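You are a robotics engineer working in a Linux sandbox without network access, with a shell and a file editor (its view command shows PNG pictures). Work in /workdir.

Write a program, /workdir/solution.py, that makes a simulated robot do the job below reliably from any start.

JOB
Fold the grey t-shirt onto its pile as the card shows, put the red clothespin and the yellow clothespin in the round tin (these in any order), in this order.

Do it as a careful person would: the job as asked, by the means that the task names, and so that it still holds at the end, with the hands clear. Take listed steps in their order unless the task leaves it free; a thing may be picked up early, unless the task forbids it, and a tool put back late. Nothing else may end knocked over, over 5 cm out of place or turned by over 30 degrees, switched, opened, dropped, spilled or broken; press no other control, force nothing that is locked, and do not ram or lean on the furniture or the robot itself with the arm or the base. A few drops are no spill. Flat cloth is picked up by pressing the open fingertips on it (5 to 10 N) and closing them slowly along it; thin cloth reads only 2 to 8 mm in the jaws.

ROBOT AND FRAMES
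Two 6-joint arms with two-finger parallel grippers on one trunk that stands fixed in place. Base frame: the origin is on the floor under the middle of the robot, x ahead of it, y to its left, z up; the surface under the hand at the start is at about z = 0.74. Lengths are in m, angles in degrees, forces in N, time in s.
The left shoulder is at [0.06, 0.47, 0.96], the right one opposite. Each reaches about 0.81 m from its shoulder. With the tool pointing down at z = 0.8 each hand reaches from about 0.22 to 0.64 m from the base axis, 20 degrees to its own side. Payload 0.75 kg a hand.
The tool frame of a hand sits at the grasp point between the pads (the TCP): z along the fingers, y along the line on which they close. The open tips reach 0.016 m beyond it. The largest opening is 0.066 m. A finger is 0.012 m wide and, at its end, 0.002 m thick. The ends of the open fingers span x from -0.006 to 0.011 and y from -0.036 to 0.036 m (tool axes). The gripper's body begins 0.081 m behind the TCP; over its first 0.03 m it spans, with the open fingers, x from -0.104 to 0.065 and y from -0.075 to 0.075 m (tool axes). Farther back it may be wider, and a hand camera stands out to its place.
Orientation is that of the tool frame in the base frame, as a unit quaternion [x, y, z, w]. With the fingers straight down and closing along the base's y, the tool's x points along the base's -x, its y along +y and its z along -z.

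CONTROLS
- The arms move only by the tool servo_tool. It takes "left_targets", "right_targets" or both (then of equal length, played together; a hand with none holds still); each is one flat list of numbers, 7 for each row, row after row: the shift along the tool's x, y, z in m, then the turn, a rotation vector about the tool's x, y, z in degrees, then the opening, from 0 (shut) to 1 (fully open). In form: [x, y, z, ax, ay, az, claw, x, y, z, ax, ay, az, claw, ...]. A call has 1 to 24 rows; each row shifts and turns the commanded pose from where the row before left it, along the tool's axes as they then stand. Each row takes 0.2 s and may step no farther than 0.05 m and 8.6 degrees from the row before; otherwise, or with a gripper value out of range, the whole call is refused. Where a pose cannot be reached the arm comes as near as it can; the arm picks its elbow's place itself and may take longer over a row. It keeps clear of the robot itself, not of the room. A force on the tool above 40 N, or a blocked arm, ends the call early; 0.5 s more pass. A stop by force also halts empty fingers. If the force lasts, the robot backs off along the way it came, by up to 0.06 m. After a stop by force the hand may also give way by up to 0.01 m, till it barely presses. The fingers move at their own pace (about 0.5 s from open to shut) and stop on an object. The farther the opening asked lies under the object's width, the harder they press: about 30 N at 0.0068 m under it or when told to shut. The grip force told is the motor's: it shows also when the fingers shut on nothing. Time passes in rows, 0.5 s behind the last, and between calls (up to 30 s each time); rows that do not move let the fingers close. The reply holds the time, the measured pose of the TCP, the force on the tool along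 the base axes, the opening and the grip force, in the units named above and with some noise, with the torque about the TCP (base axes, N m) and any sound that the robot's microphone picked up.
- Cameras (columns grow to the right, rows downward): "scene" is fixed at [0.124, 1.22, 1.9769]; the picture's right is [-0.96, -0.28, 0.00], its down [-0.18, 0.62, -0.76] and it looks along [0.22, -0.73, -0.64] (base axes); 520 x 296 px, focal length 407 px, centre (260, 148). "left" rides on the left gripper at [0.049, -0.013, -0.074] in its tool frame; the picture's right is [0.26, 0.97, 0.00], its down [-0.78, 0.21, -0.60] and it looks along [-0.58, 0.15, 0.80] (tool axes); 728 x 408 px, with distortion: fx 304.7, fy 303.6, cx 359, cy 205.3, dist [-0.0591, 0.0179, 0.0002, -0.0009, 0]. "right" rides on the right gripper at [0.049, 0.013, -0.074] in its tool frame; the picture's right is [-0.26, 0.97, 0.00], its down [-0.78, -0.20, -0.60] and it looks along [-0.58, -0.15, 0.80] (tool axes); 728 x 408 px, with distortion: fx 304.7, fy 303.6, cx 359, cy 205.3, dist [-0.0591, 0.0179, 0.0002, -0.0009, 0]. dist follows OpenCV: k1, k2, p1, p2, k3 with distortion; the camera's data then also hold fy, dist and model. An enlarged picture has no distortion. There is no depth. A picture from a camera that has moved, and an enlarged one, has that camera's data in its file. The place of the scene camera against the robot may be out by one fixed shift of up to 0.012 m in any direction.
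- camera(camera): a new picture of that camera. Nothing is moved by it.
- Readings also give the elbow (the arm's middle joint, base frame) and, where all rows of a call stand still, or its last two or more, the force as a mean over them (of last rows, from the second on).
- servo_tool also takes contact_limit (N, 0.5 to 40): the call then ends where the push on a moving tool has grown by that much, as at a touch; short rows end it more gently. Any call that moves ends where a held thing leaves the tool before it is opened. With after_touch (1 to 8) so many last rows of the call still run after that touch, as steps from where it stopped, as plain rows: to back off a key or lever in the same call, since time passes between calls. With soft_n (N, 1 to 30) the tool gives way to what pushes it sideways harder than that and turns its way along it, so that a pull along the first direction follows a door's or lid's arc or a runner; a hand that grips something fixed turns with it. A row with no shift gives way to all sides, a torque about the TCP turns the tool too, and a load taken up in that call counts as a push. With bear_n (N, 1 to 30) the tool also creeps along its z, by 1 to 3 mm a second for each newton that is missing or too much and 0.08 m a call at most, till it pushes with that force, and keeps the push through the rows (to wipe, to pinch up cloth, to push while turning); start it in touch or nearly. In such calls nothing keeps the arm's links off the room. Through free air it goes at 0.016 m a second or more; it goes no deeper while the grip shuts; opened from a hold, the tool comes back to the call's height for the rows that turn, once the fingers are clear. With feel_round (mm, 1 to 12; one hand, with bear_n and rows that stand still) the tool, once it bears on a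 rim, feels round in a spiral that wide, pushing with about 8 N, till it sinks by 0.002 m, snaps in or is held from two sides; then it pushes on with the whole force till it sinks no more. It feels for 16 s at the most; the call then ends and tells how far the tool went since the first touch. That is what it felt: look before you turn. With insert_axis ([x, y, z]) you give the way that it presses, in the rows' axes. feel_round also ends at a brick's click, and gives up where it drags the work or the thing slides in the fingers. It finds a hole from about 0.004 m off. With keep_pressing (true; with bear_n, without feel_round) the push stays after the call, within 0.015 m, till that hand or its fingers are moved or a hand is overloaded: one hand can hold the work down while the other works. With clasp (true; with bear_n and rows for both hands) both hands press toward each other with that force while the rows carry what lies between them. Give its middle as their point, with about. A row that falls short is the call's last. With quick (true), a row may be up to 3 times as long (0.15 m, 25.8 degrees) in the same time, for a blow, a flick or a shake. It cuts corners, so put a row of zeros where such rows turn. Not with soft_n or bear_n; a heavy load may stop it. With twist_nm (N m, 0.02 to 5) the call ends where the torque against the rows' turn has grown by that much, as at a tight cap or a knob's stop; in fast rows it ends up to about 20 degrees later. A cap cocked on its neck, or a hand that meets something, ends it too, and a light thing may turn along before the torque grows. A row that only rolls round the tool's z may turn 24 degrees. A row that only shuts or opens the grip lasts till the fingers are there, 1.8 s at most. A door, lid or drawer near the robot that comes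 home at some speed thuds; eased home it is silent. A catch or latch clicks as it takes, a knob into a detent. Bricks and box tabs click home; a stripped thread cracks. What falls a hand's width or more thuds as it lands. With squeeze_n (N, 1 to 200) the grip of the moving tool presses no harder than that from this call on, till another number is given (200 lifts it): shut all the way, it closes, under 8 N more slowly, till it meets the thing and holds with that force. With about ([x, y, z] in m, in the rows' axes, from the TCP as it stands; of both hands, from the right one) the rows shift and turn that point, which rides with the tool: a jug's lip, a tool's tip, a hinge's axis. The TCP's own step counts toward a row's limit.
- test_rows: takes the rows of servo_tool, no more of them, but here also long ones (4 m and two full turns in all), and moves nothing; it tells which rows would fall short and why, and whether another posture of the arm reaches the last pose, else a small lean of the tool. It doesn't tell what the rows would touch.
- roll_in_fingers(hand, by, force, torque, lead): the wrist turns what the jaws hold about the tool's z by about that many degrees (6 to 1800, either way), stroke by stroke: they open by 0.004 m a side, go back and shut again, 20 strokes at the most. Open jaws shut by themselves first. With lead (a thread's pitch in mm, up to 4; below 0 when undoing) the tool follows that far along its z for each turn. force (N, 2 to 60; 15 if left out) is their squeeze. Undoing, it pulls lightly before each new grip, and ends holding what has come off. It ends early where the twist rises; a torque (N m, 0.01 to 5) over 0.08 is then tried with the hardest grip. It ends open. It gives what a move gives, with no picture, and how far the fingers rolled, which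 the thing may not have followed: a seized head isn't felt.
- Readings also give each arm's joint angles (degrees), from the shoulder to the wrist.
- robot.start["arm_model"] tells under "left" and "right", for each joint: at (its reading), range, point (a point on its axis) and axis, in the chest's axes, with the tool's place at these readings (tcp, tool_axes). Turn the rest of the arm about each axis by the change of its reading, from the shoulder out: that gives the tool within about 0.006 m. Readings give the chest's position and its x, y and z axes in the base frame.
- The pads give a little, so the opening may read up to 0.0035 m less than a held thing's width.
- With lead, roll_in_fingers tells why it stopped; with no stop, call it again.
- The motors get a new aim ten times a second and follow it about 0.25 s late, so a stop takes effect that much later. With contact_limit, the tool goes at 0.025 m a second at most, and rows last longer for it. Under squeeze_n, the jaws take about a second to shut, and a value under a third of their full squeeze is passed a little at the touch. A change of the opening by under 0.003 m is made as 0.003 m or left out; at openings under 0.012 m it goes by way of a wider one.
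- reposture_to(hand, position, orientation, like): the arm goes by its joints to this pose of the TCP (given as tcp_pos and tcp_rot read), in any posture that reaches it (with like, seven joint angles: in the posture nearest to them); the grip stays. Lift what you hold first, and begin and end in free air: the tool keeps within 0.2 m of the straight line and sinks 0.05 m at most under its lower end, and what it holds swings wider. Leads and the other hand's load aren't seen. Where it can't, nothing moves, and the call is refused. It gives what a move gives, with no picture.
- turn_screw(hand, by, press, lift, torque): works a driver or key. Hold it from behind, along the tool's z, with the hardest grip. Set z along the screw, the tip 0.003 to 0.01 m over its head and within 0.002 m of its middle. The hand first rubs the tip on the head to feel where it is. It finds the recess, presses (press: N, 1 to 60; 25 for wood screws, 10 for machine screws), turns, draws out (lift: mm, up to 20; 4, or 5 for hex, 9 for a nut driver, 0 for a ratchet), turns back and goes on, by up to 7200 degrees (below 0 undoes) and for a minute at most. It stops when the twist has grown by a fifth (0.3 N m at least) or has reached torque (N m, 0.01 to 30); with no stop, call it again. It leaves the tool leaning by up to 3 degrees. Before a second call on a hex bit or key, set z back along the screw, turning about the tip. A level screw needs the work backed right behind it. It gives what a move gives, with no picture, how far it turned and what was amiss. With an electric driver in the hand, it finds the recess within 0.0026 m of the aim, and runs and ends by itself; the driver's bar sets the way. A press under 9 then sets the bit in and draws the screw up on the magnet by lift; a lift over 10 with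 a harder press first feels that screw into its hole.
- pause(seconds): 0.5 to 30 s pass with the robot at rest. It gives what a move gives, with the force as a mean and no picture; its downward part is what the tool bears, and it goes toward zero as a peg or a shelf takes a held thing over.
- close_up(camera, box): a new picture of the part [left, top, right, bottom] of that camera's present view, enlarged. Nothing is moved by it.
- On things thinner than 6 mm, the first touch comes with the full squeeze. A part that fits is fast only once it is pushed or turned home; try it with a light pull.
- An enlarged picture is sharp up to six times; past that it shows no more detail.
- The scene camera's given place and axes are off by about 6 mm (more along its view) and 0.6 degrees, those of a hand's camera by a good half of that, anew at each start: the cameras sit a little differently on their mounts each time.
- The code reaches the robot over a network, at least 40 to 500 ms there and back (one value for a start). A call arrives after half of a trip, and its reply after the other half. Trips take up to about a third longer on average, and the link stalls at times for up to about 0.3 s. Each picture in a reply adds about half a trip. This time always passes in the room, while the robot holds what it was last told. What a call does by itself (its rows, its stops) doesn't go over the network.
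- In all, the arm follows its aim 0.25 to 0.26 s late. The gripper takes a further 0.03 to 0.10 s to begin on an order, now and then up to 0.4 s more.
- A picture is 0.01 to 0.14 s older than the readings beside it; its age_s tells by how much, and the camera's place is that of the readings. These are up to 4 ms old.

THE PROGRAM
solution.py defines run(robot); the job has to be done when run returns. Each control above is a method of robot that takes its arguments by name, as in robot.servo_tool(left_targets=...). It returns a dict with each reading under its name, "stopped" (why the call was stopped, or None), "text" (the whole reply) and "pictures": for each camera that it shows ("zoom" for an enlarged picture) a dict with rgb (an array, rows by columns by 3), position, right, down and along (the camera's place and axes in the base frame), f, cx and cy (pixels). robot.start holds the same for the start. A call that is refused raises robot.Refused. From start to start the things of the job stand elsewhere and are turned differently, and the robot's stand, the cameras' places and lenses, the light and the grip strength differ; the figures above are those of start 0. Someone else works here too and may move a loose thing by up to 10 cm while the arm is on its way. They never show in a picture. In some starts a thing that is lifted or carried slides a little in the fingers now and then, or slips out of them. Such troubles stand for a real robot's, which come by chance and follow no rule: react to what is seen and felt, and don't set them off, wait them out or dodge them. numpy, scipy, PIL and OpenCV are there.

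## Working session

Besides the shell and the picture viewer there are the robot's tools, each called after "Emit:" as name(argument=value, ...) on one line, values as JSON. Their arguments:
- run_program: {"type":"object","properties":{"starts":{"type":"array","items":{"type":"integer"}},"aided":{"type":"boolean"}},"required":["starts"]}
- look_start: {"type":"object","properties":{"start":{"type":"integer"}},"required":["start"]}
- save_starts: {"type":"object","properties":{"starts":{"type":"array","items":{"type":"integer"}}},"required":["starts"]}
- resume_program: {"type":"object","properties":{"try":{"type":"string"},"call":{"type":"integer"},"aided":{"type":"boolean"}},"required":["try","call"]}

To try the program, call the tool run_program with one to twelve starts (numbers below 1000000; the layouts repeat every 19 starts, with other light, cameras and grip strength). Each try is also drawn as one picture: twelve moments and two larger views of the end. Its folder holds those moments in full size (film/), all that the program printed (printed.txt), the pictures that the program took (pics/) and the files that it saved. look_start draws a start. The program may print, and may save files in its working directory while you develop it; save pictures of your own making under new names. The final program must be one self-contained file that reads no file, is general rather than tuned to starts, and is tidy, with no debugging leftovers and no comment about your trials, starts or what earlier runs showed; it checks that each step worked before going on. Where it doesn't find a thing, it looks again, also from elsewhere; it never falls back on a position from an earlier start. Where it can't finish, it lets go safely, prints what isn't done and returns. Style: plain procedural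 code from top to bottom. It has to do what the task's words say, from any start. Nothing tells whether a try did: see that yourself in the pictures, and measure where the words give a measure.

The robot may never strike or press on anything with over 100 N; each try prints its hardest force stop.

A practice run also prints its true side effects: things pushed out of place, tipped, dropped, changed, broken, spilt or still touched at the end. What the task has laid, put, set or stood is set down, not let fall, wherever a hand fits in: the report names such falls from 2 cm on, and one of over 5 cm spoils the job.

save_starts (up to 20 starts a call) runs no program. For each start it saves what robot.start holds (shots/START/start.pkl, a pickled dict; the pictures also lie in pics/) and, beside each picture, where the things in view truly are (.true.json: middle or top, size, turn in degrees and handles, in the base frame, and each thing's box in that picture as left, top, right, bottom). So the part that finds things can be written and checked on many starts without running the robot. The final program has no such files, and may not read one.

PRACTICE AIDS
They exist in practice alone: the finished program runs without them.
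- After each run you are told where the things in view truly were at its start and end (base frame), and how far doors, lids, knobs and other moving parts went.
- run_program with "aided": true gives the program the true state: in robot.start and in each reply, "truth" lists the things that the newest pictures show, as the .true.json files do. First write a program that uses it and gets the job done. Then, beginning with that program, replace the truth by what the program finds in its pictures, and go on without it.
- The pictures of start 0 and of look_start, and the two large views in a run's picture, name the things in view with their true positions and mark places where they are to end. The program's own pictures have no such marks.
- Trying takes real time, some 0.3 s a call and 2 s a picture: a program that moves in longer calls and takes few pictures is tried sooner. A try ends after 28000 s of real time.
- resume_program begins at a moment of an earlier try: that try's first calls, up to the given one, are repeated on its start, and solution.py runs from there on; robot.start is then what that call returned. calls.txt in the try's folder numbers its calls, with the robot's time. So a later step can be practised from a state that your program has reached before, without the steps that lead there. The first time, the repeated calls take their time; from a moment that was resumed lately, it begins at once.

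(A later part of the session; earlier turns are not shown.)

View /workdir/v/sc0.png

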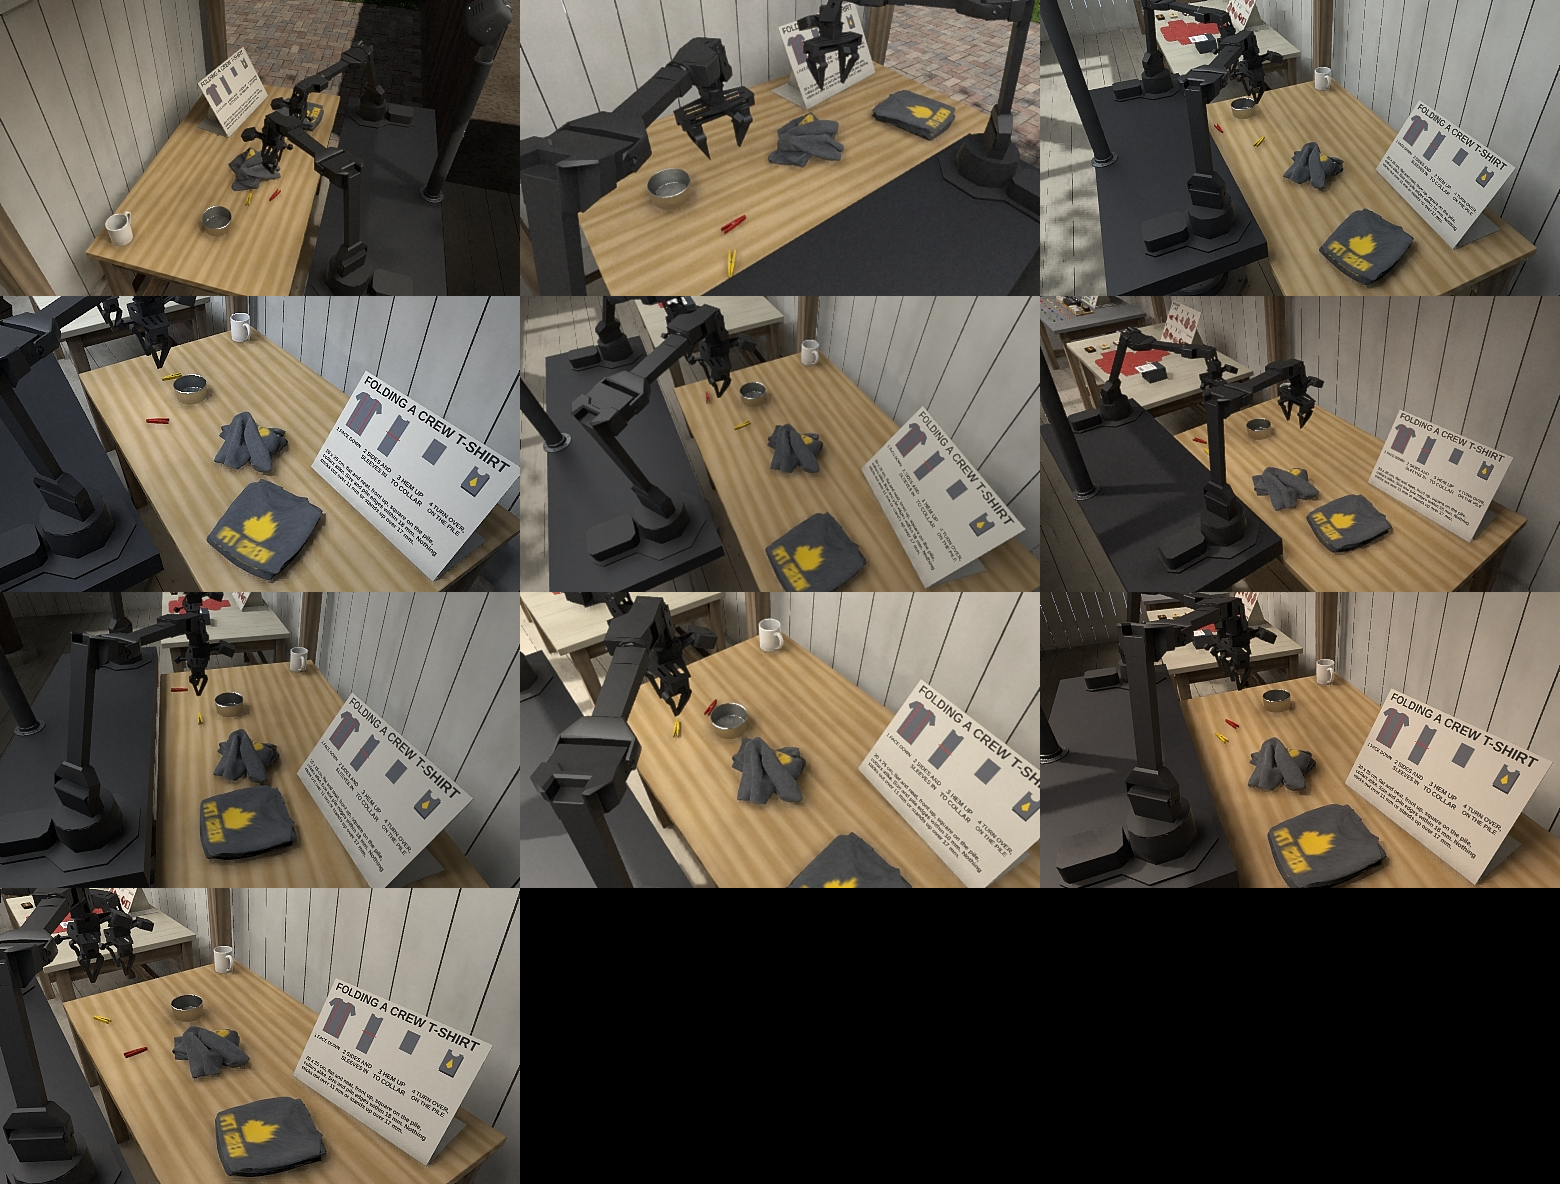

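View /workdir/v/sc1.png

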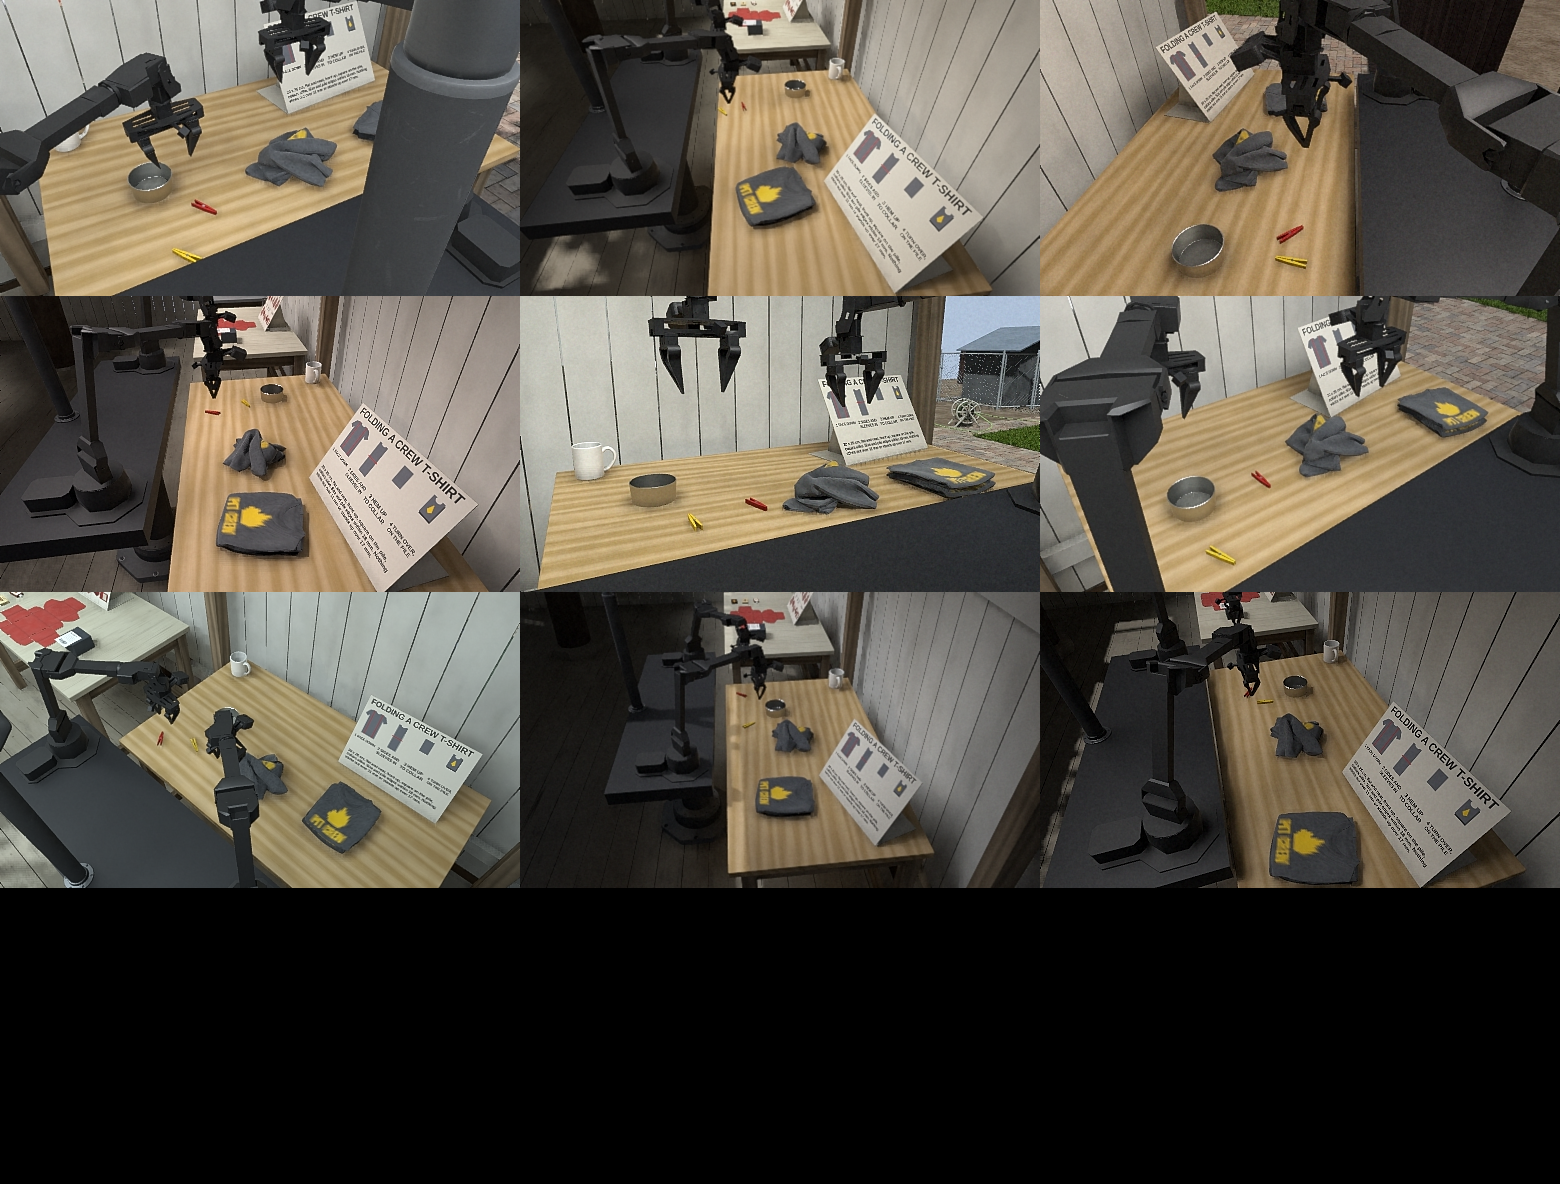

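```bash
cd /workdir; cat > solution.py <<'EOF'
import numpy as np, cv2, time, os
def run(robot):
    print(robot.start.keys())
    print(robot.start.get('truth'))
    print(os.getcwd(), dir(robot))
    r=robot.close_up(camera="scene", box=[305,70,520,290])
    print(r['text'])
    print({k:v for k,v in r['pictures']['zoom'].items() if k!='rgb'}, r['pictures']['zoom']['rgb'].shape)
    r=robot.close_up(camera="scene", box=[310,140,460,290])
    r=robot.close_up(camera="scene", box=[180,175,340,290])
    r=robot.close_up(camera="scene", box=[200,105,310,185])
    r=robot.close_up(camera="right", box=[0,0,728,408])
    print({k:v for k,v in r['pictures']['zoom'].items() if k!='rgb'}, r['pictures']['zoom']['rgb'].shape)
    r=robot.servo_tool(left_targets=[0,0,0,0,0,0,1])
    print(r['text'], r['pictures'].keys())
    print(r.get('truth'))
EOF
```

```text
(no output)
```

Emit:
run_program(starts=[3], aided=true)

```text
start 3: the program ran to its end; ended at 2 s after 6 calls; force stops 0; side effects: none; picture: runs/002_start3/film.png
truly, at the start (base frame, m): grey t-shirt middle [0.562, -0.346, 0.766], its own corners (two of the hem, then the upper outer ends) [[0.503, -0.352, 0.746], [0.542, -0.315, 0.742], [0.562, -0.381, 0.741], [0.604, -0.206, 0.747]], the middle of its top edge [0.612, -0.321, 0.742], 20% lying open; red clothespin middle [0.37, -0.082, 0.745], turned 146.0 degrees; tin top [0.524, -0.007, 0.744], turned -113.0 degrees; yellow clothespin middle [0.512, 0.132, 0.745], turned 173.0 degrees; round tin middle [0.524, -0.007, 0.765], turned -113.0 degrees
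truly, at the end (base frame, m): grey t-shirt middle [0.562, -0.346, 0.766], its own corners (two of the hem, then the upper outer ends) [[0.503, -0.352, 0.746], [0.542, -0.315, 0.742], [0.562, -0.381, 0.741], [0.604, -0.206, 0.747]], the middle of its top edge [0.612, -0.321, 0.742], 20% lying open; red clothespin middle [0.37, -0.082, 0.745], turned 146.0 degrees; tin top [0.524, -0.007, 0.744], turned -113.0 degrees; yellow clothespin middle [0.512, 0.132, 0.745], turned 173.0 degrees; round tin middle [0.524, -0.007, 0.765], turned -113.0 degrees
ss__', '__le__', '__lt__', '__module__', '__ne__', '__new__', '__reduce__', '__reduce_ex__', '__repr__', '__setattr__', '__sizeof__', '__static_attributes__', '__str__', '__subclasshook__', '__weakref__', '_answer', '_n', 'start']
1.35 times; it has an f, cx and cy of its own
{'position': array([ 0.0914, -1.1068,  1.5635]), 'right': array([ 0.8366, -0.5478,  0.    ]), 'down': array([-0.3641, -0.5561, -0.7471]), 'along': array([ 0.4093,  0.625 , -0.6647]), 'f': 547.1, 'cx': 170.2, 'cy': 104.9, 'age_s': 0.041} (296, 520, 3)
{'position': array([ 0.2917, -0.2777,  1.1631]), 'right': array([ 0.2519,  0.9677, -0.0097]), 'down': array([ 0.7833, -0.198 ,  0.5892]), 'along': array([ 0.5682, -0.1561, -0.8079]), 'f': 289.8, 'cx': 357.6, 'cy': 205.7, 'age_s': 0.055} (409, 728, 3)
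t: 1.6
left_tcp_pos: [0.341, 0.0866, 1.0205]
left_tcp_rot: [0.003, 1.0, 0.007, -0.006]
left_force: [-3.9, 4.4, -3.1]
left_mean force: [-3.86, 5.69, -3.13]
left_wrist_torque: [-0.16, -0.24, 0.03]
left_opening: 0.0659
left_grasp_force: 0.0
left_joint angles: [53.7, 24.7, 0.0, 63.0, 0.1, 93.4, 53.3]
left_elbow: [0.1659, 0.326, 1.2081]
right_tcp_pos: [0.3399, -0.291, 1.0886]
right_tcp_rot: [-0.002, 1.0, -0.004, -0.006]
right_force: [2.9, 2.9, 2.5]
right_mean force: [3.92, 2.22, 3.29]
right_wrist_torque: [-0.11, 0.28, -0.01]
right_opening: 0.0659
right_grasp_force: 0.0
right_joint angles: [32.6, -4.4, 0.0, 89.7, 0.0, 95.6, 32.4]
right_elbow: [0.091, -0.4501, 1.2641]
left joints allow a turn about the tool's z of: [220.0, -120.0]
chest position: [0.0001, 0.0002, 0.9597]
chest axes: [[1.0, 0.0, 0.0], [0.0, 1.0, 0.0], [0.0, 0.0, 1.0]] dict_keys([])
[{'name': 'grey t-shirt', 'centre': [0.562, -0.346, 0.766], 'corners': [[0.529, -0.476, 0.77], [0.682, -0.347, 0.743], [0.594, -0.2, 0.748], [0.433, -0.341, 0.745]], 'top_z': 0.82, 'own_corners': [[0.503, -0.352, 0.746], [0.542, -0.315, 0.742], [0.562, -0.381, 0.741], [0.604, -0.206, 0.747]], 'lies_open': 0.2, 'neck': [0.612, -0.321, 0.742]}, {'name': 'red clothespin', 'centre': [0.37, -0.082, 0.745], 'size': [0.072, 0.017, 0.011], 'yaw': 146.0, 'tilt': 0, 'foot_top_z': [0.74, 0.751]}, {'name': 'tin', 'top': [0.524, -0.007, 0.744], 'size': [0.074, 0.074], 'yaw': -113.0}, {'name': 'yellow clothespin', 'centre': [0.512, 0.132, 0.745], 'size': [0.072, 0.017, 0.011], 'yaw': 173.0, 'tilt': 0, 'foot_top_z': [0.74, 0.751]}, {'name': 'round tin', 'centre': [0.524, -0.007, 0.765], 'size': [0.112, 0.109, 0.05], 'yaw': -113.0, 'tilt': 0, 'foot_top_z': [0.74, 0.79]}]
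```

```bash
cd /workdir; ls -R runs; cat runs/002_start3/calls.txt; head -c 2500 runs/002_start3/printed.txt; python3 -c "
import cv2, numpy as np,glob
fs=sorted(glob.glob('runs/002_start3/pics/*zoom*.png'));print(fs)
ims=[cv2.resize(cv2.imread(f),(1040,592),interpolation=cv2.INTER_CUBIC) for f in fs[:4]]
cv2.imwrite('v/a.png',np.vstack([np.hstack(ims[:2]),np.hstack(ims[2:4])]))
"
```

```text
runs:
002_start3

runs/002_start3:
calls.txt
film
film.png
pics
printed.txt
solution.py

runs/002_start3/film:
00_0s.png
01_0s.png
02_0s.png
03_0s.png
04_0s.png
05_0s.png
06_2s.png
07_2s.png
08_2s.png
09_2s.png
10_2s.png
11_2s.png

runs/002_start3/pics:
000_left.json
000_left.png
000_right.json
000_right.png
000_scene.json
000_scene.png
001_zoom.json
001_zoom.png
002_zoom.json
002_zoom.png
003_zoom.json
003_zoom.png
004_zoom.json
004_zoom.png
005_zoom.json
005_zoom.png
1 0.1 s close_up
2 0.2 s close_up
3 0.4 s close_up
4 0.5 s close_up
5 0.7 s close_up
6 1.6 s servo_tool
dict_keys(['stopped', 'text', 't', 'left_tcp_pos', 'left_tcp_rot', 'left_force', 'left_wrist_torque', 'left_opening', 'left_grasp_force', 'left_joint angles', 'left_elbow', 'right_tcp_pos', 'right_tcp_rot', 'right_force', 'right_wrist_torque', 'right_opening', 'right_grasp_force', 'right_joint angles', 'right_elbow', 'chest position', 'chest axes', 'truth', 'pictures', 'arm_model'])
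[{'name': 'grey t-shirt', 'centre': [0.562, -0.346, 0.766], 'corners': [[0.529, -0.476, 0.77], [0.682, -0.347, 0.743], [0.594, -0.2, 0.748], [0.433, -0.341, 0.745]], 'top_z': 0.82, 'own_corners': [[0.503, -0.352, 0.746], [0.542, -0.315, 0.742], [0.562, -0.381, 0.741], [0.604, -0.206, 0.747]], 'lies_open': 0.2, 'neck': [0.612, -0.321, 0.742]}, {'name': 'red clothespin', 'centre': [0.37, -0.082, 0.745], 'size': [0.072, 0.017, 0.011], 'yaw': 146.0, 'tilt': 0, 'foot_top_z': [0.74, 0.751]}, {'name': 'tin', 'top': [0.524, -0.007, 0.744], 'size': [0.074, 0.074], 'yaw': -113.0}, {'name': 'yellow clothespin', 'centre': [0.512, 0.132, 0.745], 'size': [0.072, 0.017, 0.011], 'yaw': 173.0, 'tilt': 0, 'foot_top_z': [0.74, 0.751]}, {'name': 'round tin', 'centre': [0.524, -0.007, 0.765], 'size': [0.112, 0.109, 0.05], 'yaw': -113.0, 'tilt': 0, 'foot_top_z': [0.74, 0.79]}]
/workdir/runs/002_start3 ['Refused', '__class__', '__delattr__', '__dict__', '__dir__', '__doc__', '__eq__', '__firstlineno__', '__format__', '__ge__', '__getattr__', '__getattribute__', '__getstate__', '__gt__', '__hash__', '__init__', '__init_subclass__', '__le__', '__lt__', '__module__', '__ne__', '__new__', '__reduce__', '__reduce_ex__', '__repr__', '__setattr__', '__sizeof__', '__static_attributes__', '__str__', '__subclasshook__', '__weakref__', '_answer', '_n', 'start']
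1.35 times; it has an f, cx and cy of its own
{'position': array([ 0.0914, -1.1068,  1.5635]), 'right': array([ 0.8366, -0.5478,  0.    ]), 'down': array([-0.3641, -0.5561, -0.7471]), 'along': array([ 0.4093,  0.625 , -0.6647]), 'f': 547.1, 'cx': 170.2, 'cy': 104.9, 'age_s': 0.041} (296, 520, 3)
{'position': array([ 0.2917, -0.2777,  1.1631]), 'right': array([ 0.2519,  0.9677, -0.0097]), 'down': array([ 0.7833, -0.198 ,  0.5892]), 'along': array([ 0.5682, -0.1561, -0.8079]), 'f': 289.8, 'cx': 357.6, 'cy': 205.7, 'age_s': 0.055} (409, 728, 3)
t: 1.6
left_tcp_pos: [0.341, 0.0866, 1.0205]
left_tcp_rot: [0.003, 1.0, 0.007, -0.006]
left_force: [-3.9, 4.4, -3.1]
left_mean force: [-3.86, 5.69, -3.13]
left_wrist_torque: [-0.16, -0.24, 0.03]
left_opening: 0.0659
['runs/002_start3/pics/001_zoom.png', 'runs/002_start3/pics/002_zoom.png', 'runs/002_start3/pics/003_zoom.png', 'runs/002_start3/pics/004_zoom.png', 'runs/002_start3/pics/005_zoom.png']
```

View /workdir/v/a.png

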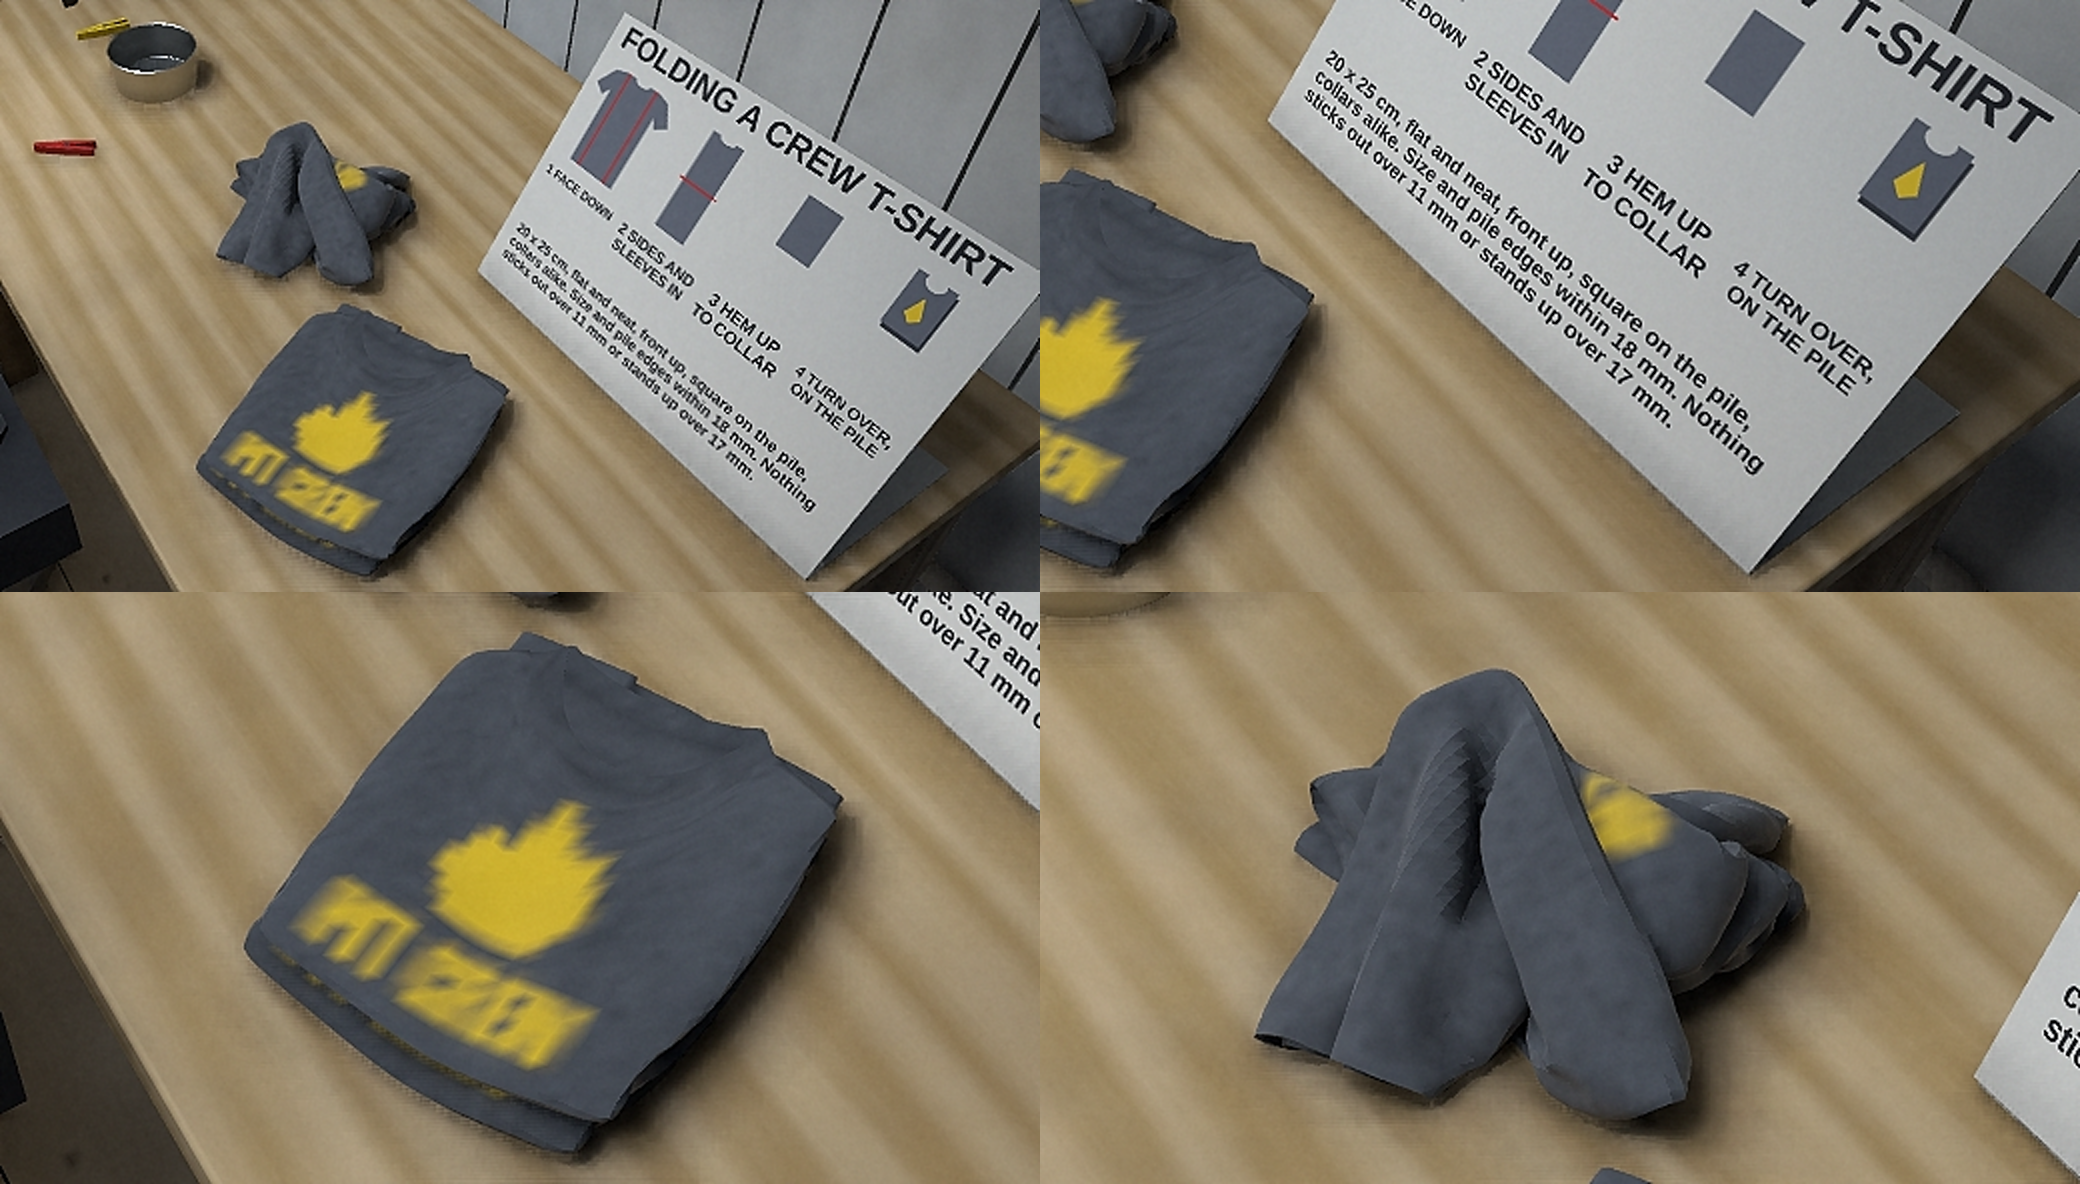

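View /workdir/runs/002_start3/film.png

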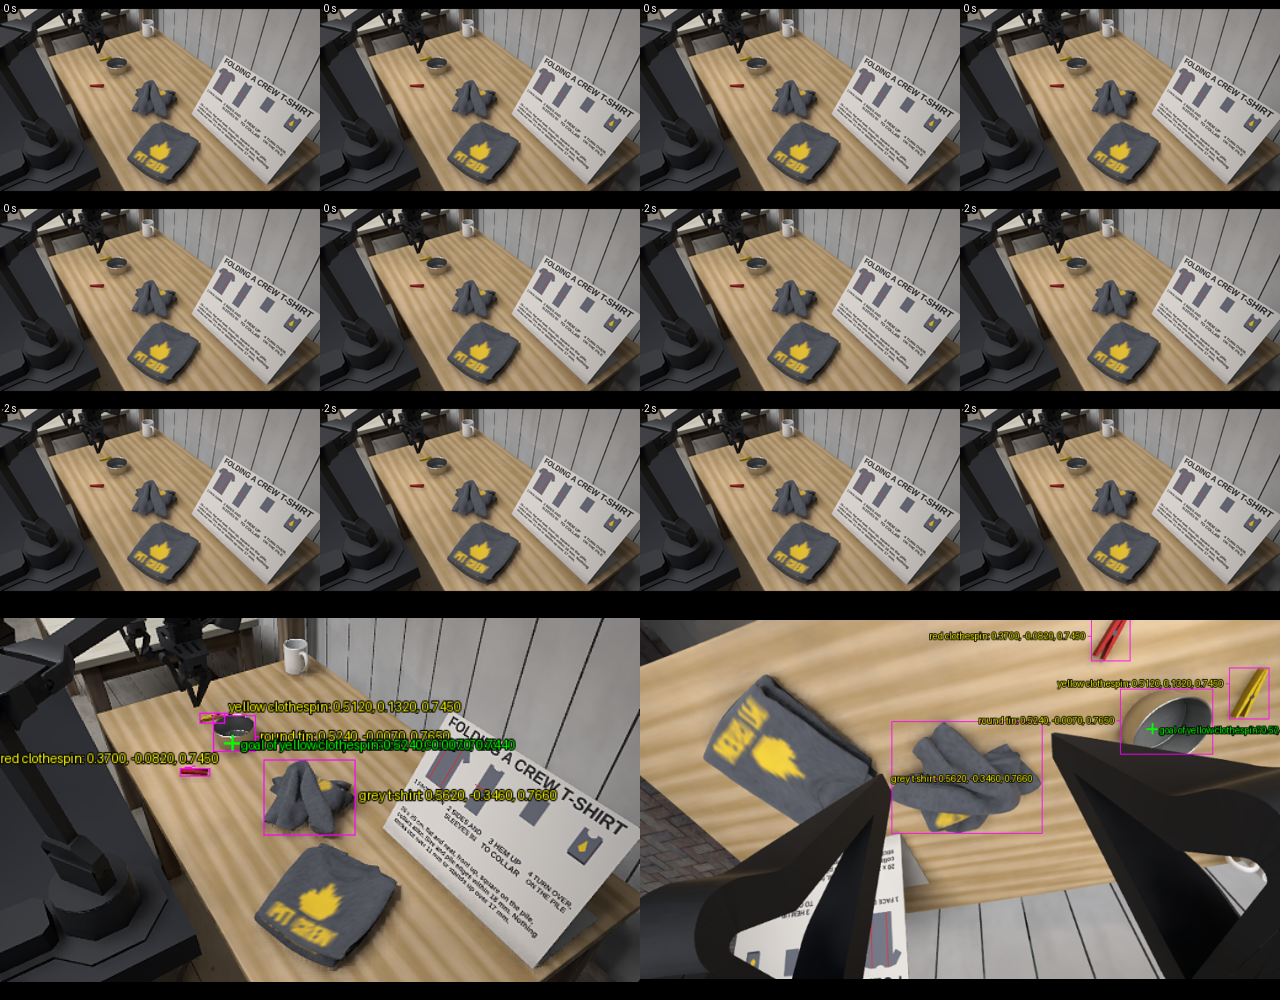

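```bash
cd /workdir; mkdir -p dev
cat > dev/base.py <<'EOF'
import numpy as np, cv2, time, os, pickle, json
from scipy.spatial.transform import Rotation as Rot
np.set_printoptions(precision=4, suppress=True, linewidth=160)
HANDS=("left","right")
SH={"left":np.array([0.06,0.47,0.96]),"right":np.array([0.06,-0.47,0.96])}
S={}
def A(*a): return np.array(a,float)
def unit(v): v=np.asarray(v,float); return v/np.linalg.norm(v)
def init(robot, cmd=None):
    S['robot']=robot; S['r']=robot.start; S['t0']=time.time(); S['n']=0; S['log']=[]
    S['cmd']={h:list(meas(h))+[min(1,robot.start[h+'_opening']/0.0655)] for h in HANDS}
    if cmd: S['cmd']=cmd
def meas(h,r=None):
    r=r or S['r']
    return np.array(r[h+'_tcp_pos']), Rot.from_quat(r[h+'_tcp_rot']).as_matrix()
def call(name,**k):
    t=time.time()
    r=getattr(S['robot'],name)(**k)
    if 'left_tcp_pos' in r: S['r']=r
    S['n']+=1
    S['log'].append((name,k,{a:b for a,b in r.items() if a!='pictures'},{h:[np.copy(x) for x in S['cmd'][h]] for h in HANDS}))
    S['dt']=time.time()-t
    return r
def save():
    pickle.dump(S['log'],open('log.pkl','wb'))
def tool(yaw,tilt=0,az=0):
    """closing line at azimuth yaw (deg), fingers leaning by tilt toward azimuth az"""
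    R=Rot.from_euler('z',yaw-90,degrees=True).as_matrix()@np.diag([-1.,1,-1])
    a=np.radians(az)
    return Rot.from_rotvec(np.radians(tilt)*A(np.sin(a),-np.cos(a),0)).as_matrix()@R
def azim(h,p):
    return np.degrees(np.arctan2(p[1]-SH[h][1],p[0]-SH[h][0]))
def need_tilt(h,p,reach=0.585):
    d=np.hypot(*(p[:2]-SH[h][:2])); dz=p[2]-0.96
    for t in range(0,140,1):
        if np.hypot(d-0.2*np.sin(np.radians(t)),dz+0.2*np.cos(np.radians(t)))<reach: return t
    return None
def rows_of(h,poses):
    p,R,g=S['cmd'][h]; out=[]
    for p2,R2,g2 in poses:
        out+=[*(R.T@(p2-p)),*Rot.from_matrix(R.T@R2).as_rotvec(degrees=True),g2]; p,R=p2,R2
    return [float(x) for x in out]
def interp(way,step=0.04,turn=8.0):
    """way: list of dicts hand->(p,R,g) (None keeps) -> dict hand->list of poses"""
    hands=[h for h in HANDS if any(h in w for w in way)]
    cur={h:S['cmd'][h] for h in hands}; out={h:[] for h in hands}
    for w in way:
        nxt={h:[cur[h][i] if (h not in w or w[h][i] is None) else w[h][i] for i in range(3)] for h in hands}
        n=w.get('n',1)
        for h in hands:
            n=max(n,int(np.ceil(np.linalg.norm(nxt[h][0]-cur[h][0])/w.get('step',step)-1e-9)),int(np.ceil(np.degrees(Rot.from_matrix(cur[h][1].T@nxt[h][1]).magnitude())/turn)))
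        for h in hands:
            rv=Rot.from_matrix(cur[h][1].T@nxt[h][1]).as_rotvec()
            for i in range(1,n+1):
                f=i/n
                out[h].append((cur[h][0]+f*(nxt[h][0]-cur[h][0]),cur[h][1]@Rot.from_rotvec(f*rv).as_matrix(),cur[h][2]+f*(nxt[h][2]-cur[h][2])))
        cur=nxt
    return out
def move(*way,step=0.04,turn=8.0,verbose=True,**opt):
    ps=interp(way,step,turn); n=len(next(iter(ps.values())))
    k=int(np.ceil(n/24)); size=int(np.ceil(n/k))
    for i in range(0,n,size):
        args={h+'_targets':rows_of(h,ps[h][i:i+size]) for h in ps}
        for h in ps: S['cmd'][h]=list(ps[h][i:i+size][-1])
        r=call('servo_tool',**args,**opt)
        if verbose:
            for h in ps:
                p,R=meas(h); c=S['cmd'][h]
                print(f"#{S['n']} t={r['t']} real={S['dt']:.1f} {h} p={p} err={(p-c[0])*1000} rot={Rot.from_matrix(R@c[1].T).as_rotvec(degrees=True).round(1)} F={r[h+'_force']} op={r[h+'_opening']} gf={r[h+'_grasp_force']} stop={r['stopped']}",flush=True)
        if r['stopped']:
            print(r['text'].split('left_tcp')[0], r['text'].split('chest axes')[-1][50:])
            for h in ps: S['cmd'][h][:2]=meas(h)
            break
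    return r
def pic(cam,box=None):
    r=call('camera',camera=cam) if box is None else call('close_up',camera=cam,box=[int(b) for b in box])
    print(f"#{S['n']} pic {cam} real={S['dt']:.1f}",flush=True)
    S['truth']=r.get('truth')
    return r['pictures'][cam if box is None else 'zoom']
def thing(name,truth=None):
    for t in truth or S['truth']:
        if t['name']==name: return t
EOF
cat > solution.py <<'EOF'
import sys; sys.path.insert(0,'/workdir/dev')
from base import *
def run(robot):
    init(robot)
    t=thing('grey t-shirt',robot.start['truth'])
    c=np.array(t['centre']); s=np.array(t['own_corners'][3])
    u=unit((s-c)*[1,1,0])
    g=s-0.03*u; g[2]=0.80
    h='left' if g[1]>0 else 'right'; o='right' if h=='left' else 'left'
    print(g,h)
    move({o:(SH[o]+A(0.3,0,0.1),tool(90),1)})
    yaw=np.degrees(np.arctan2(u[1],u[0]))+90
    yaw=(yaw-azim(h,g))%180+azim(h,g)
    R=tool(yaw,need_tilt(h,g)+3,azim(h,g))
    move({h:(g+A(0,0,0.08),R,0.7)})
    pic(h)
    move({h:(g,R,0.7)})
    move({h:(g-A(0,0,0.07),R,0.7)},step=0.01,contact_limit=6)
    pic(h)
    r=move({h:(None,None,0),'n':8},bear_n=7)
    print(r['text'])
    pic(h)
    S['cmd'][h][0]=meas(h)[0]
    move({h:(g+A(0,0,0.1),R,0)})
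    pic('scene')
    p=A(0.42,0.0,1.3)
    move({h:(p,tool(azim(h,p)+90,85,azim(h,p)),0)})
    pic('scene')
    call('pause',seconds=2); print(S['dt'])
    print(S['truth'])
    print('total',time.time()-S['t0'])
    save()
EOF
```

```text
(no output)
```

Emit:
run_program(starts=[0,18,15], aided=true)

```text
start 0: the program ran to its end; ended at 21 s after 13 calls; force stops 0; side effects: wt tee is still touched; picture: runs/003_start0/film.png
truly, at the start (base frame, m): grey t-shirt middle [0.518, -0.031, 0.766], its own corners (two of the hem, then the upper outer ends) [[0.459, -0.032, 0.746], [0.501, 0.002, 0.742], [0.515, -0.066, 0.741], [0.571, 0.105, 0.747]], the middle of its top edge [0.57, -0.011, 0.742], 20% lying open; red clothespin middle [0.389, 0.09, 0.745], turned 71.0 degrees; tin top [0.56, 0.301, 0.744], turned -118.0 degrees; yellow clothespin middle [0.484, 0.137, 0.745], turned -85.0 degrees; round tin middle [0.56, 0.301, 0.765], turned -118.0 degrees
truly, at the end (base frame, m): grey t-shirt middle [0.444, -0.014, 0.992], its own corners (two of the hem, then the upper outer ends) [[0.401, 0.009, 0.895], [0.436, 0.008, 0.742], [0.476, 0.012, 0.792], [0.42, -0.001, 1.251]], the middle of its top edge [0.391, 0.039, 1.042], 13% lying open; red clothespin middle [0.389, 0.09, 0.745], turned 71.0 degrees; tin top [0.56, 0.301, 0.744], turned -118.0 degrees; yellow clothespin middle [0.484, 0.137, 0.745], turned -85.0 degrees; folded grey t-shirt middle [0.418, -0.486, 0.771], turned -95.0 degrees; folded grey t-shirt middle [0.415, -0.487, 0.75], turned -97.0 degrees
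ose now lies on the row's line, as far along as the tool got
#6 pic left real=3.2
#7 t=13.2 real=44.2 left p=[0.5729 0.0664 0.7575] err=[ 9.2 -7.6 -6.9] rot=[-0.7 -1.  -0.1] F=[-15.1, 12.5, 11.2] op=0.0029 gf=30.0 stop=None
t: 13.2
left_tcp_pos: [0.5729, 0.0664, 0.7575]
left_tcp_rot: [0.812, 0.555, 0.054, 0.172]
left_force: [-15.1, 12.5, 11.2]
left_mean force: [-15.01, 11.59, 5.73]
left_wrist_torque: [0.01, 0.07, 0.06]
left_opening: 0.0029
left_grasp_force: 30.0
left_joint angles: [38.2, 64.3, 0.0, 43.6, -0.1, 51.3, -73.2]
left_elbow: [0.293, 0.2871, 1.0371]
right_tcp_pos: [0.3586, -0.4708, 1.054]
right_tcp_rot: [0.0, 1.0, 0.005, -0.007]
right_force: [3.0, -0.8, 2.7]
right_mean force: [3.88, -0.4, 3.08]
right_wrist_torque: [0.13, 0.34, 0.03]
right_opening: 0.0661
right_grasp_force: 0.1
right_joint angles: [-0.6, -10.9, 0.0, 103.2, 0.6, 88.5, -0.7]
right_elbow: [0.0621, -0.47, 1.266]
left joints allow a turn about the tool's z of: [100.0, -240.0]
chest position: [-0.0001, 0.0001, 0.96]
chest axes: [[1.0, 0.0, 0.0002], [0.0, 1.0, 0.0], [-0.0002, 0.0, 1.0]]
#8 pic left real=2.9
#9 t=14.9 real=20.2 left p=[0.5542 0.0832 0.8708] err=[ -5.9068   6.1524 -29.2   ] rot=[ 0.9  1.1 -0.1] F=[-0.7, 0.4, -6.3] op=0.0029 gf=29.9 stop=None
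#10 pic scene real=2.0
#11 t=18.0 real=27.8 left p=[ 0.418  -0.0004  1.2691] err=[ -2.   -0.4 -30.9] rot=[1.9 1.1 0.1] F=[1.2, -0.6, -4.6] op=0.0023 gf=29.6 stop=None
#12 pic scene real=1.4
18.610355377197266
[{'name': 'grey t-shirt', 'centre': [0.435, -0.016, 0.991], 'corners': [[0.519, -0.085, 0.831], [0.541, 0.003, 0.832], [0.344, 0.03, 0.994], [0.307, -0.057, 0.88]], 'top_z': 1.28, 'own_corners': [[0.374, 0.005, 0.896], [0.444, 0.013, 0.742], [0.452, 0.022, 0.789], [0.42, -0.001, 1.249]], 'lies_open': 0.12, 'neck': [0.377, 0.033, 1.042]}, {'name': 'red clothespin', 'centre': [0.389, 0.09, 0.745], 'size': [0.072, 0.017, 0.011], 'yaw': 71.0, 'tilt': 0, 'foot_top_z': [0.74, 0.751]}, {'name': 'tin', 'top': [0.56, 0.301, 0.744], 'size': [0.074, 0.074], 'yaw': -118.0}, {'name': 'yellow clothespin', 'centre': [0.484, 0.137, 0.745], 'size': [0.072, 0.017, 0.011], 'yaw': -85.0, 'tilt': 0, 'foot_top_z': [0.74, 0.751]}, {'name': 'folded grey t-shirt', 'centre': [0.418, -0.486, 0.771], 'size': [0.215, 0.244, 0.021], 'yaw': -95.0, 'tilt': 0, 'foot_top_z': [0.761, 0.781]}, {'name': 'folded grey t-shirt', 'centre': [0.415, -0.487, 0.75], 'size': [0.215, 0.244, 0.021], 'yaw': -97.0, 'tilt': 0, 'foot_top_z': [0.738, 0.762]}]
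total 168.9192771911621

start 18: the program ran to its end; ended at 24 s after 13 calls; force stops 0; side effects: wt tee is still touched; picture: runs/003_start18/film.png
truly, at the start (base frame, m): grey t-shirt middle [0.493, -0.131, 0.766], its own corners (two of the hem, then the upper outer ends) [[0.446, -0.168, 0.746], [0.459, -0.116, 0.742], [0.511, -0.16, 0.741], [0.451, 0.009, 0.747]], the middle of its top edge [0.521, -0.083, 0.742], 20% lying open; red clothespin middle [0.358, 0.235, 0.745], turned 57.0 degrees; tin top [0.57, 0.186, 0.744], turned -69.0 degrees; yellow clothespin middle [0.416, 0.139, 0.745], turned -12.0 degrees; round tin middle [0.57, 0.186, 0.765], turned -69.0 degrees
truly, at the end (base frame, m): grey t-shirt middle [0.42, 0.008, 0.978], its own corners (two of the hem, then the upper outer ends) [[0.416, -0.011, 0.889], [0.448, 0.028, 0.742], [0.41, -0.045, 0.772], [0.423, 0.007, 1.301]], the middle of its top edge [0.494, 0.026, 1.028], 14% lying open; red clothespin middle [0.358, 0.235, 0.745], turned 57.0 degrees; tin top [0.57, 0.186, 0.744], turned -69.0 degrees; yellow clothespin middle [0.416, 0.139, 0.745], turned -12.0 degrees
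stopped in row 6 (right hand): the force on the tool changed by as much as was asked; the commanded pose now lies on the row's line, as far along as the tool got
t: 10.5
 0.0, 1.0]]
stopped in row 6 (right hand): the force on the tool changed by as much as was asked; the commanded pose now lies on the row's line, as far along as the tool got
#6 pic right real=8.6
#7 t=15.1 real=55.6 right p=[ 0.4667 -0.012   0.7553] err=[ 6.   4.2 -3.5] rot=[ 0.6 -0.6 -0.1] F=[-13.3, -14.6, 11.1] op=0.0029 gf=32.7 stop=None
t: 15.1
left_tcp_pos: [0.3588, 0.4687, 1.0575]
left_tcp_rot: [-0.001, 1.0, -0.004, -0.006]
left_force: [1.8, -0.7, 2.2]
left_mean force: [2.06, -0.34, 1.84]
left_wrist_torque: [0.09, 0.19, 0.0]
left_opening: 0.0659
left_grasp_force: 0.1
left_joint angles: [-0.2, -10.9, 0.0, 102.6, 0.5, 89.1, -0.1]
left_elbow: [0.062, 0.4701, 1.2661]
right_tcp_pos: [0.4667, -0.012, 0.7553]
right_tcp_rot: [0.798, -0.595, 0.007, -0.089]
right_force: [-13.3, -14.6, 11.1]
right_mean force: [-9.38, -10.58, 8.32]
right_wrist_torque: [0.24, -0.15, -0.04]
right_opening: 0.0029
right_grasp_force: 32.7
right_joint angles: [48.3, 62.0, 0.0, 46.7, 0.1, 61.0, -58.4]
right_elbow: [0.2551, -0.2509, 1.048]
right joints allow a turn about the tool's z of: [230.0, -110.0]
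chest position: [-0.0001, 0.0002, 0.9601]
chest axes: [[1.0, 0.0, 0.0002], [0.0, 1.0, 0.0], [-0.0002, 0.0, 1.0]]
#8 pic right real=3.2
#9 t=17.2 real=14.4 right p=[ 0.4536 -0.0248  0.8694] err=[ -6.0204  -5.0652 -30.6   ] rot=[-1.2  1.3  0.1] F=[1.1, 0.8, -6.6] op=0.0029 gf=32.8 stop=None
#10 pic scene real=3.9
#11 t=20.9 real=28.8 right p=[0.4202 0.0022 1.2677] err=[  0.2   2.2 -32.3] rot=[-2.   2.  -0.1] F=[2.0, 0.8, -5.5] op=0.0029 gf=33.5 stop=None
#12 pic scene real=3.3
27.55772852897644
[{'name': 'grey t-shirt', 'centre': [0.42, 0.014, 0.977], 'corners': [[0.531, -0.001, 0.866], [0.541, 0.056, 0.836], [0.33, 0.082, 0.823], [0.319, -0.035, 0.805]], 'top_z': 1.299, 'own_corners': [[0.43, -0.007, 0.885], [0.452, 0.029, 0.742], [0.402, -0.036, 0.769], [0.423, 0.007, 1.299]], 'lies_open': 0.14, 'neck': [0.5, 0.011, 1.027]}, {'name': 'red clothespin', 'centre': [0.358, 0.235, 0.745], 'size': [0.072, 0.017, 0.011], 'yaw': 57.0, 'tilt': 0, 'foot_top_z': [0.74, 0.751]}, {'name': 'tin', 'top': [0.57, 0.186, 0.744], 'size': [0.074, 0.074], 'yaw': -69.0}, {'name': 'yellow clothespin', 'centre': [0.416, 0.139, 0.745], 'size': [0.072, 0.017, 0.011], 'yaw': -12.0, 'tilt': 0, 'foot_top_z': [0.74, 0.751]}]
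total 185.25725436210632

start 15: the program ran to its end; ended at 25 s after 13 calls; force stops 0; side effects: wt tee is still touched; picture: runs/003_start15/film.png
truly, at the start (base frame, m): grey t-shirt middle [0.487, -0.145, 0.766], its own corners (two of the hem, then the upper outer ends) [[0.446, -0.188, 0.746], [0.452, -0.134, 0.742], [0.51, -0.171, 0.741], [0.428, -0.011, 0.747]], the middle of its top edge [0.509, -0.094, 0.742], 20% lying open; red clothespin middle [0.473, 0.084, 0.745], turned -177.0 degrees; tin top [0.494, 0.266, 0.744], turned -67.0 degrees; yellow clothespin middle [0.316, 0.286, 0.745], turned -157.0 degrees; round tin middle [0.494, 0.266, 0.765], turned -67.0 degrees
truly, at the end (base frame, m): grey t-shirt middle [0.427, 0.009, 0.974], its own corners (two of the hem, then the upper outer ends) [[0.419, -0.011, 0.88], [0.456, 0.018, 0.742], [0.432, -0.037, 0.77], [0.417, 0.014, 1.29]], the middle of its top edge [0.503, 0.038, 1.03], 13% lying open; red clothespin middle [0.473, 0.084, 0.745], turned -177.0 degrees; tin top [0.494, 0.266, 0.744], turned -67.0 degrees; yellow clothespin middle [0.316, 0.286, 0.745], turned -157.0 degrees; round tin middle [0.494, 0.266, 0.765], turned -67.0 degrees
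s the tool got
t: 10.2
 0]]
stopped in row 5 (right hand): the force on the tool changed by as much as was asked; the commanded pose now lies on the row's line, as far along as the tool got
#6 pic right real=6.2
#7 t=15.2 real=59.7 right p=[ 0.4459 -0.0337  0.7579] err=[ 5.3  5.  -6.3] rot=[ 1.1 -0.7  0. ] F=[-12.7, -14.5, 10.9] op=0.0034 gf=21.2 stop=None
t: 15.2
left_tcp_pos: [0.3616, 0.4712, 1.0572]
left_tcp_rot: [0.001, 1.0, -0.003, -0.004]
left_force: [-3.4, -0.1, -1.4]
left_mean force: [-3.08, 0.12, -2.69]
left_wrist_torque: [-0.03, -0.2, -0.01]
left_opening: 0.066
left_grasp_force: 0.1
left_joint angles: [-0.4, -10.6, 0.0, 102.3, 0.3, 88.8, -0.5]
left_elbow: [0.0641, 0.4699, 1.2661]
right_tcp_pos: [0.4459, -0.0337, 0.7579]
right_tcp_rot: [0.838, -0.545, 0.003, -0.033]
right_force: [-12.7, -14.5, 10.9]
right_mean force: [-8.81, -10.01, 6.41]
right_wrist_torque: [0.2, -0.18, -0.03]
right_opening: 0.0034
right_grasp_force: 21.2
right_joint angles: [48.5, 59.3, 0.0, 51.2, 0.1, 65.7, -65.4]
right_elbow: [0.2511, -0.2541, 1.062]
right joints allow a turn about the tool's z of: [240.0, -110.0]
chest position: [-0.0002, -0.0001, 0.9599]
chest axes: [[1.0, 0.0, 0.0002], [0.0, 1.0, 0.0], [-0.0002, 0.0, 1.0]]
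#8 pic right real=5.2
#9 t=17.4 real=16.5 right p=[ 0.4354 -0.0443  0.8696] err=[ -4.689   -5.8436 -30.4   ] rot=[-1.2  1.1  0.1] F=[1.6, 1.7, -6.9] op=0.0034 gf=21.0 stop=None
#10 pic scene real=3.5
#11 t=21.4 real=30.2 right p=[ 0.4199 -0.0028  1.2669] err=[ -0.1  -2.8 -33.1] rot=[-1.3  1.8 -0.1] F=[1.7, 1.7, -5.7] op=0.0034 gf=21.1 stop=None
#12 pic scene real=3.8
21.877758741378784
[{'name': 'grey t-shirt', 'centre': [0.43, 0.01, 0.971], 'corners': [[0.356, -0.059, 0.799], [0.535, 0.013, 0.851], [0.536, 0.06, 0.825], [0.338, 0.066, 0.793]], 'top_z': 1.287, 'own_corners': [[0.425, -0.011, 0.877], [0.454, 0.016, 0.742], [0.435, -0.037, 0.768], [0.418, 0.015, 1.287]], 'lies_open': 0.13, 'neck': [0.509, 0.028, 1.029]}, {'name': 'red clothespin', 'centre': [0.473, 0.084, 0.745], 'size': [0.072, 0.017, 0.011], 'yaw': -177.0, 'tilt': 0, 'foot_top_z': [0.74, 0.751]}, {'name': 'tin', 'top': [0.494, 0.266, 0.744], 'size': [0.074, 0.074], 'yaw': -67.0}, {'name': 'yellow clothespin', 'centre': [0.316, 0.286, 0.745], 'size': [0.072, 0.017, 0.011], 'yaw': -157.0, 'tilt': 0, 'foot_top_z': [0.74, 0.751]}, {'name': 'round tin', 'centre': [0.494, 0.266, 0.765], 'size': [0.112, 0.109, 0.05], 'yaw': -67.0, 'tilt': 0, 'foot_top_z': [0.74, 0.79]}]
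total 182.20451641082764
```

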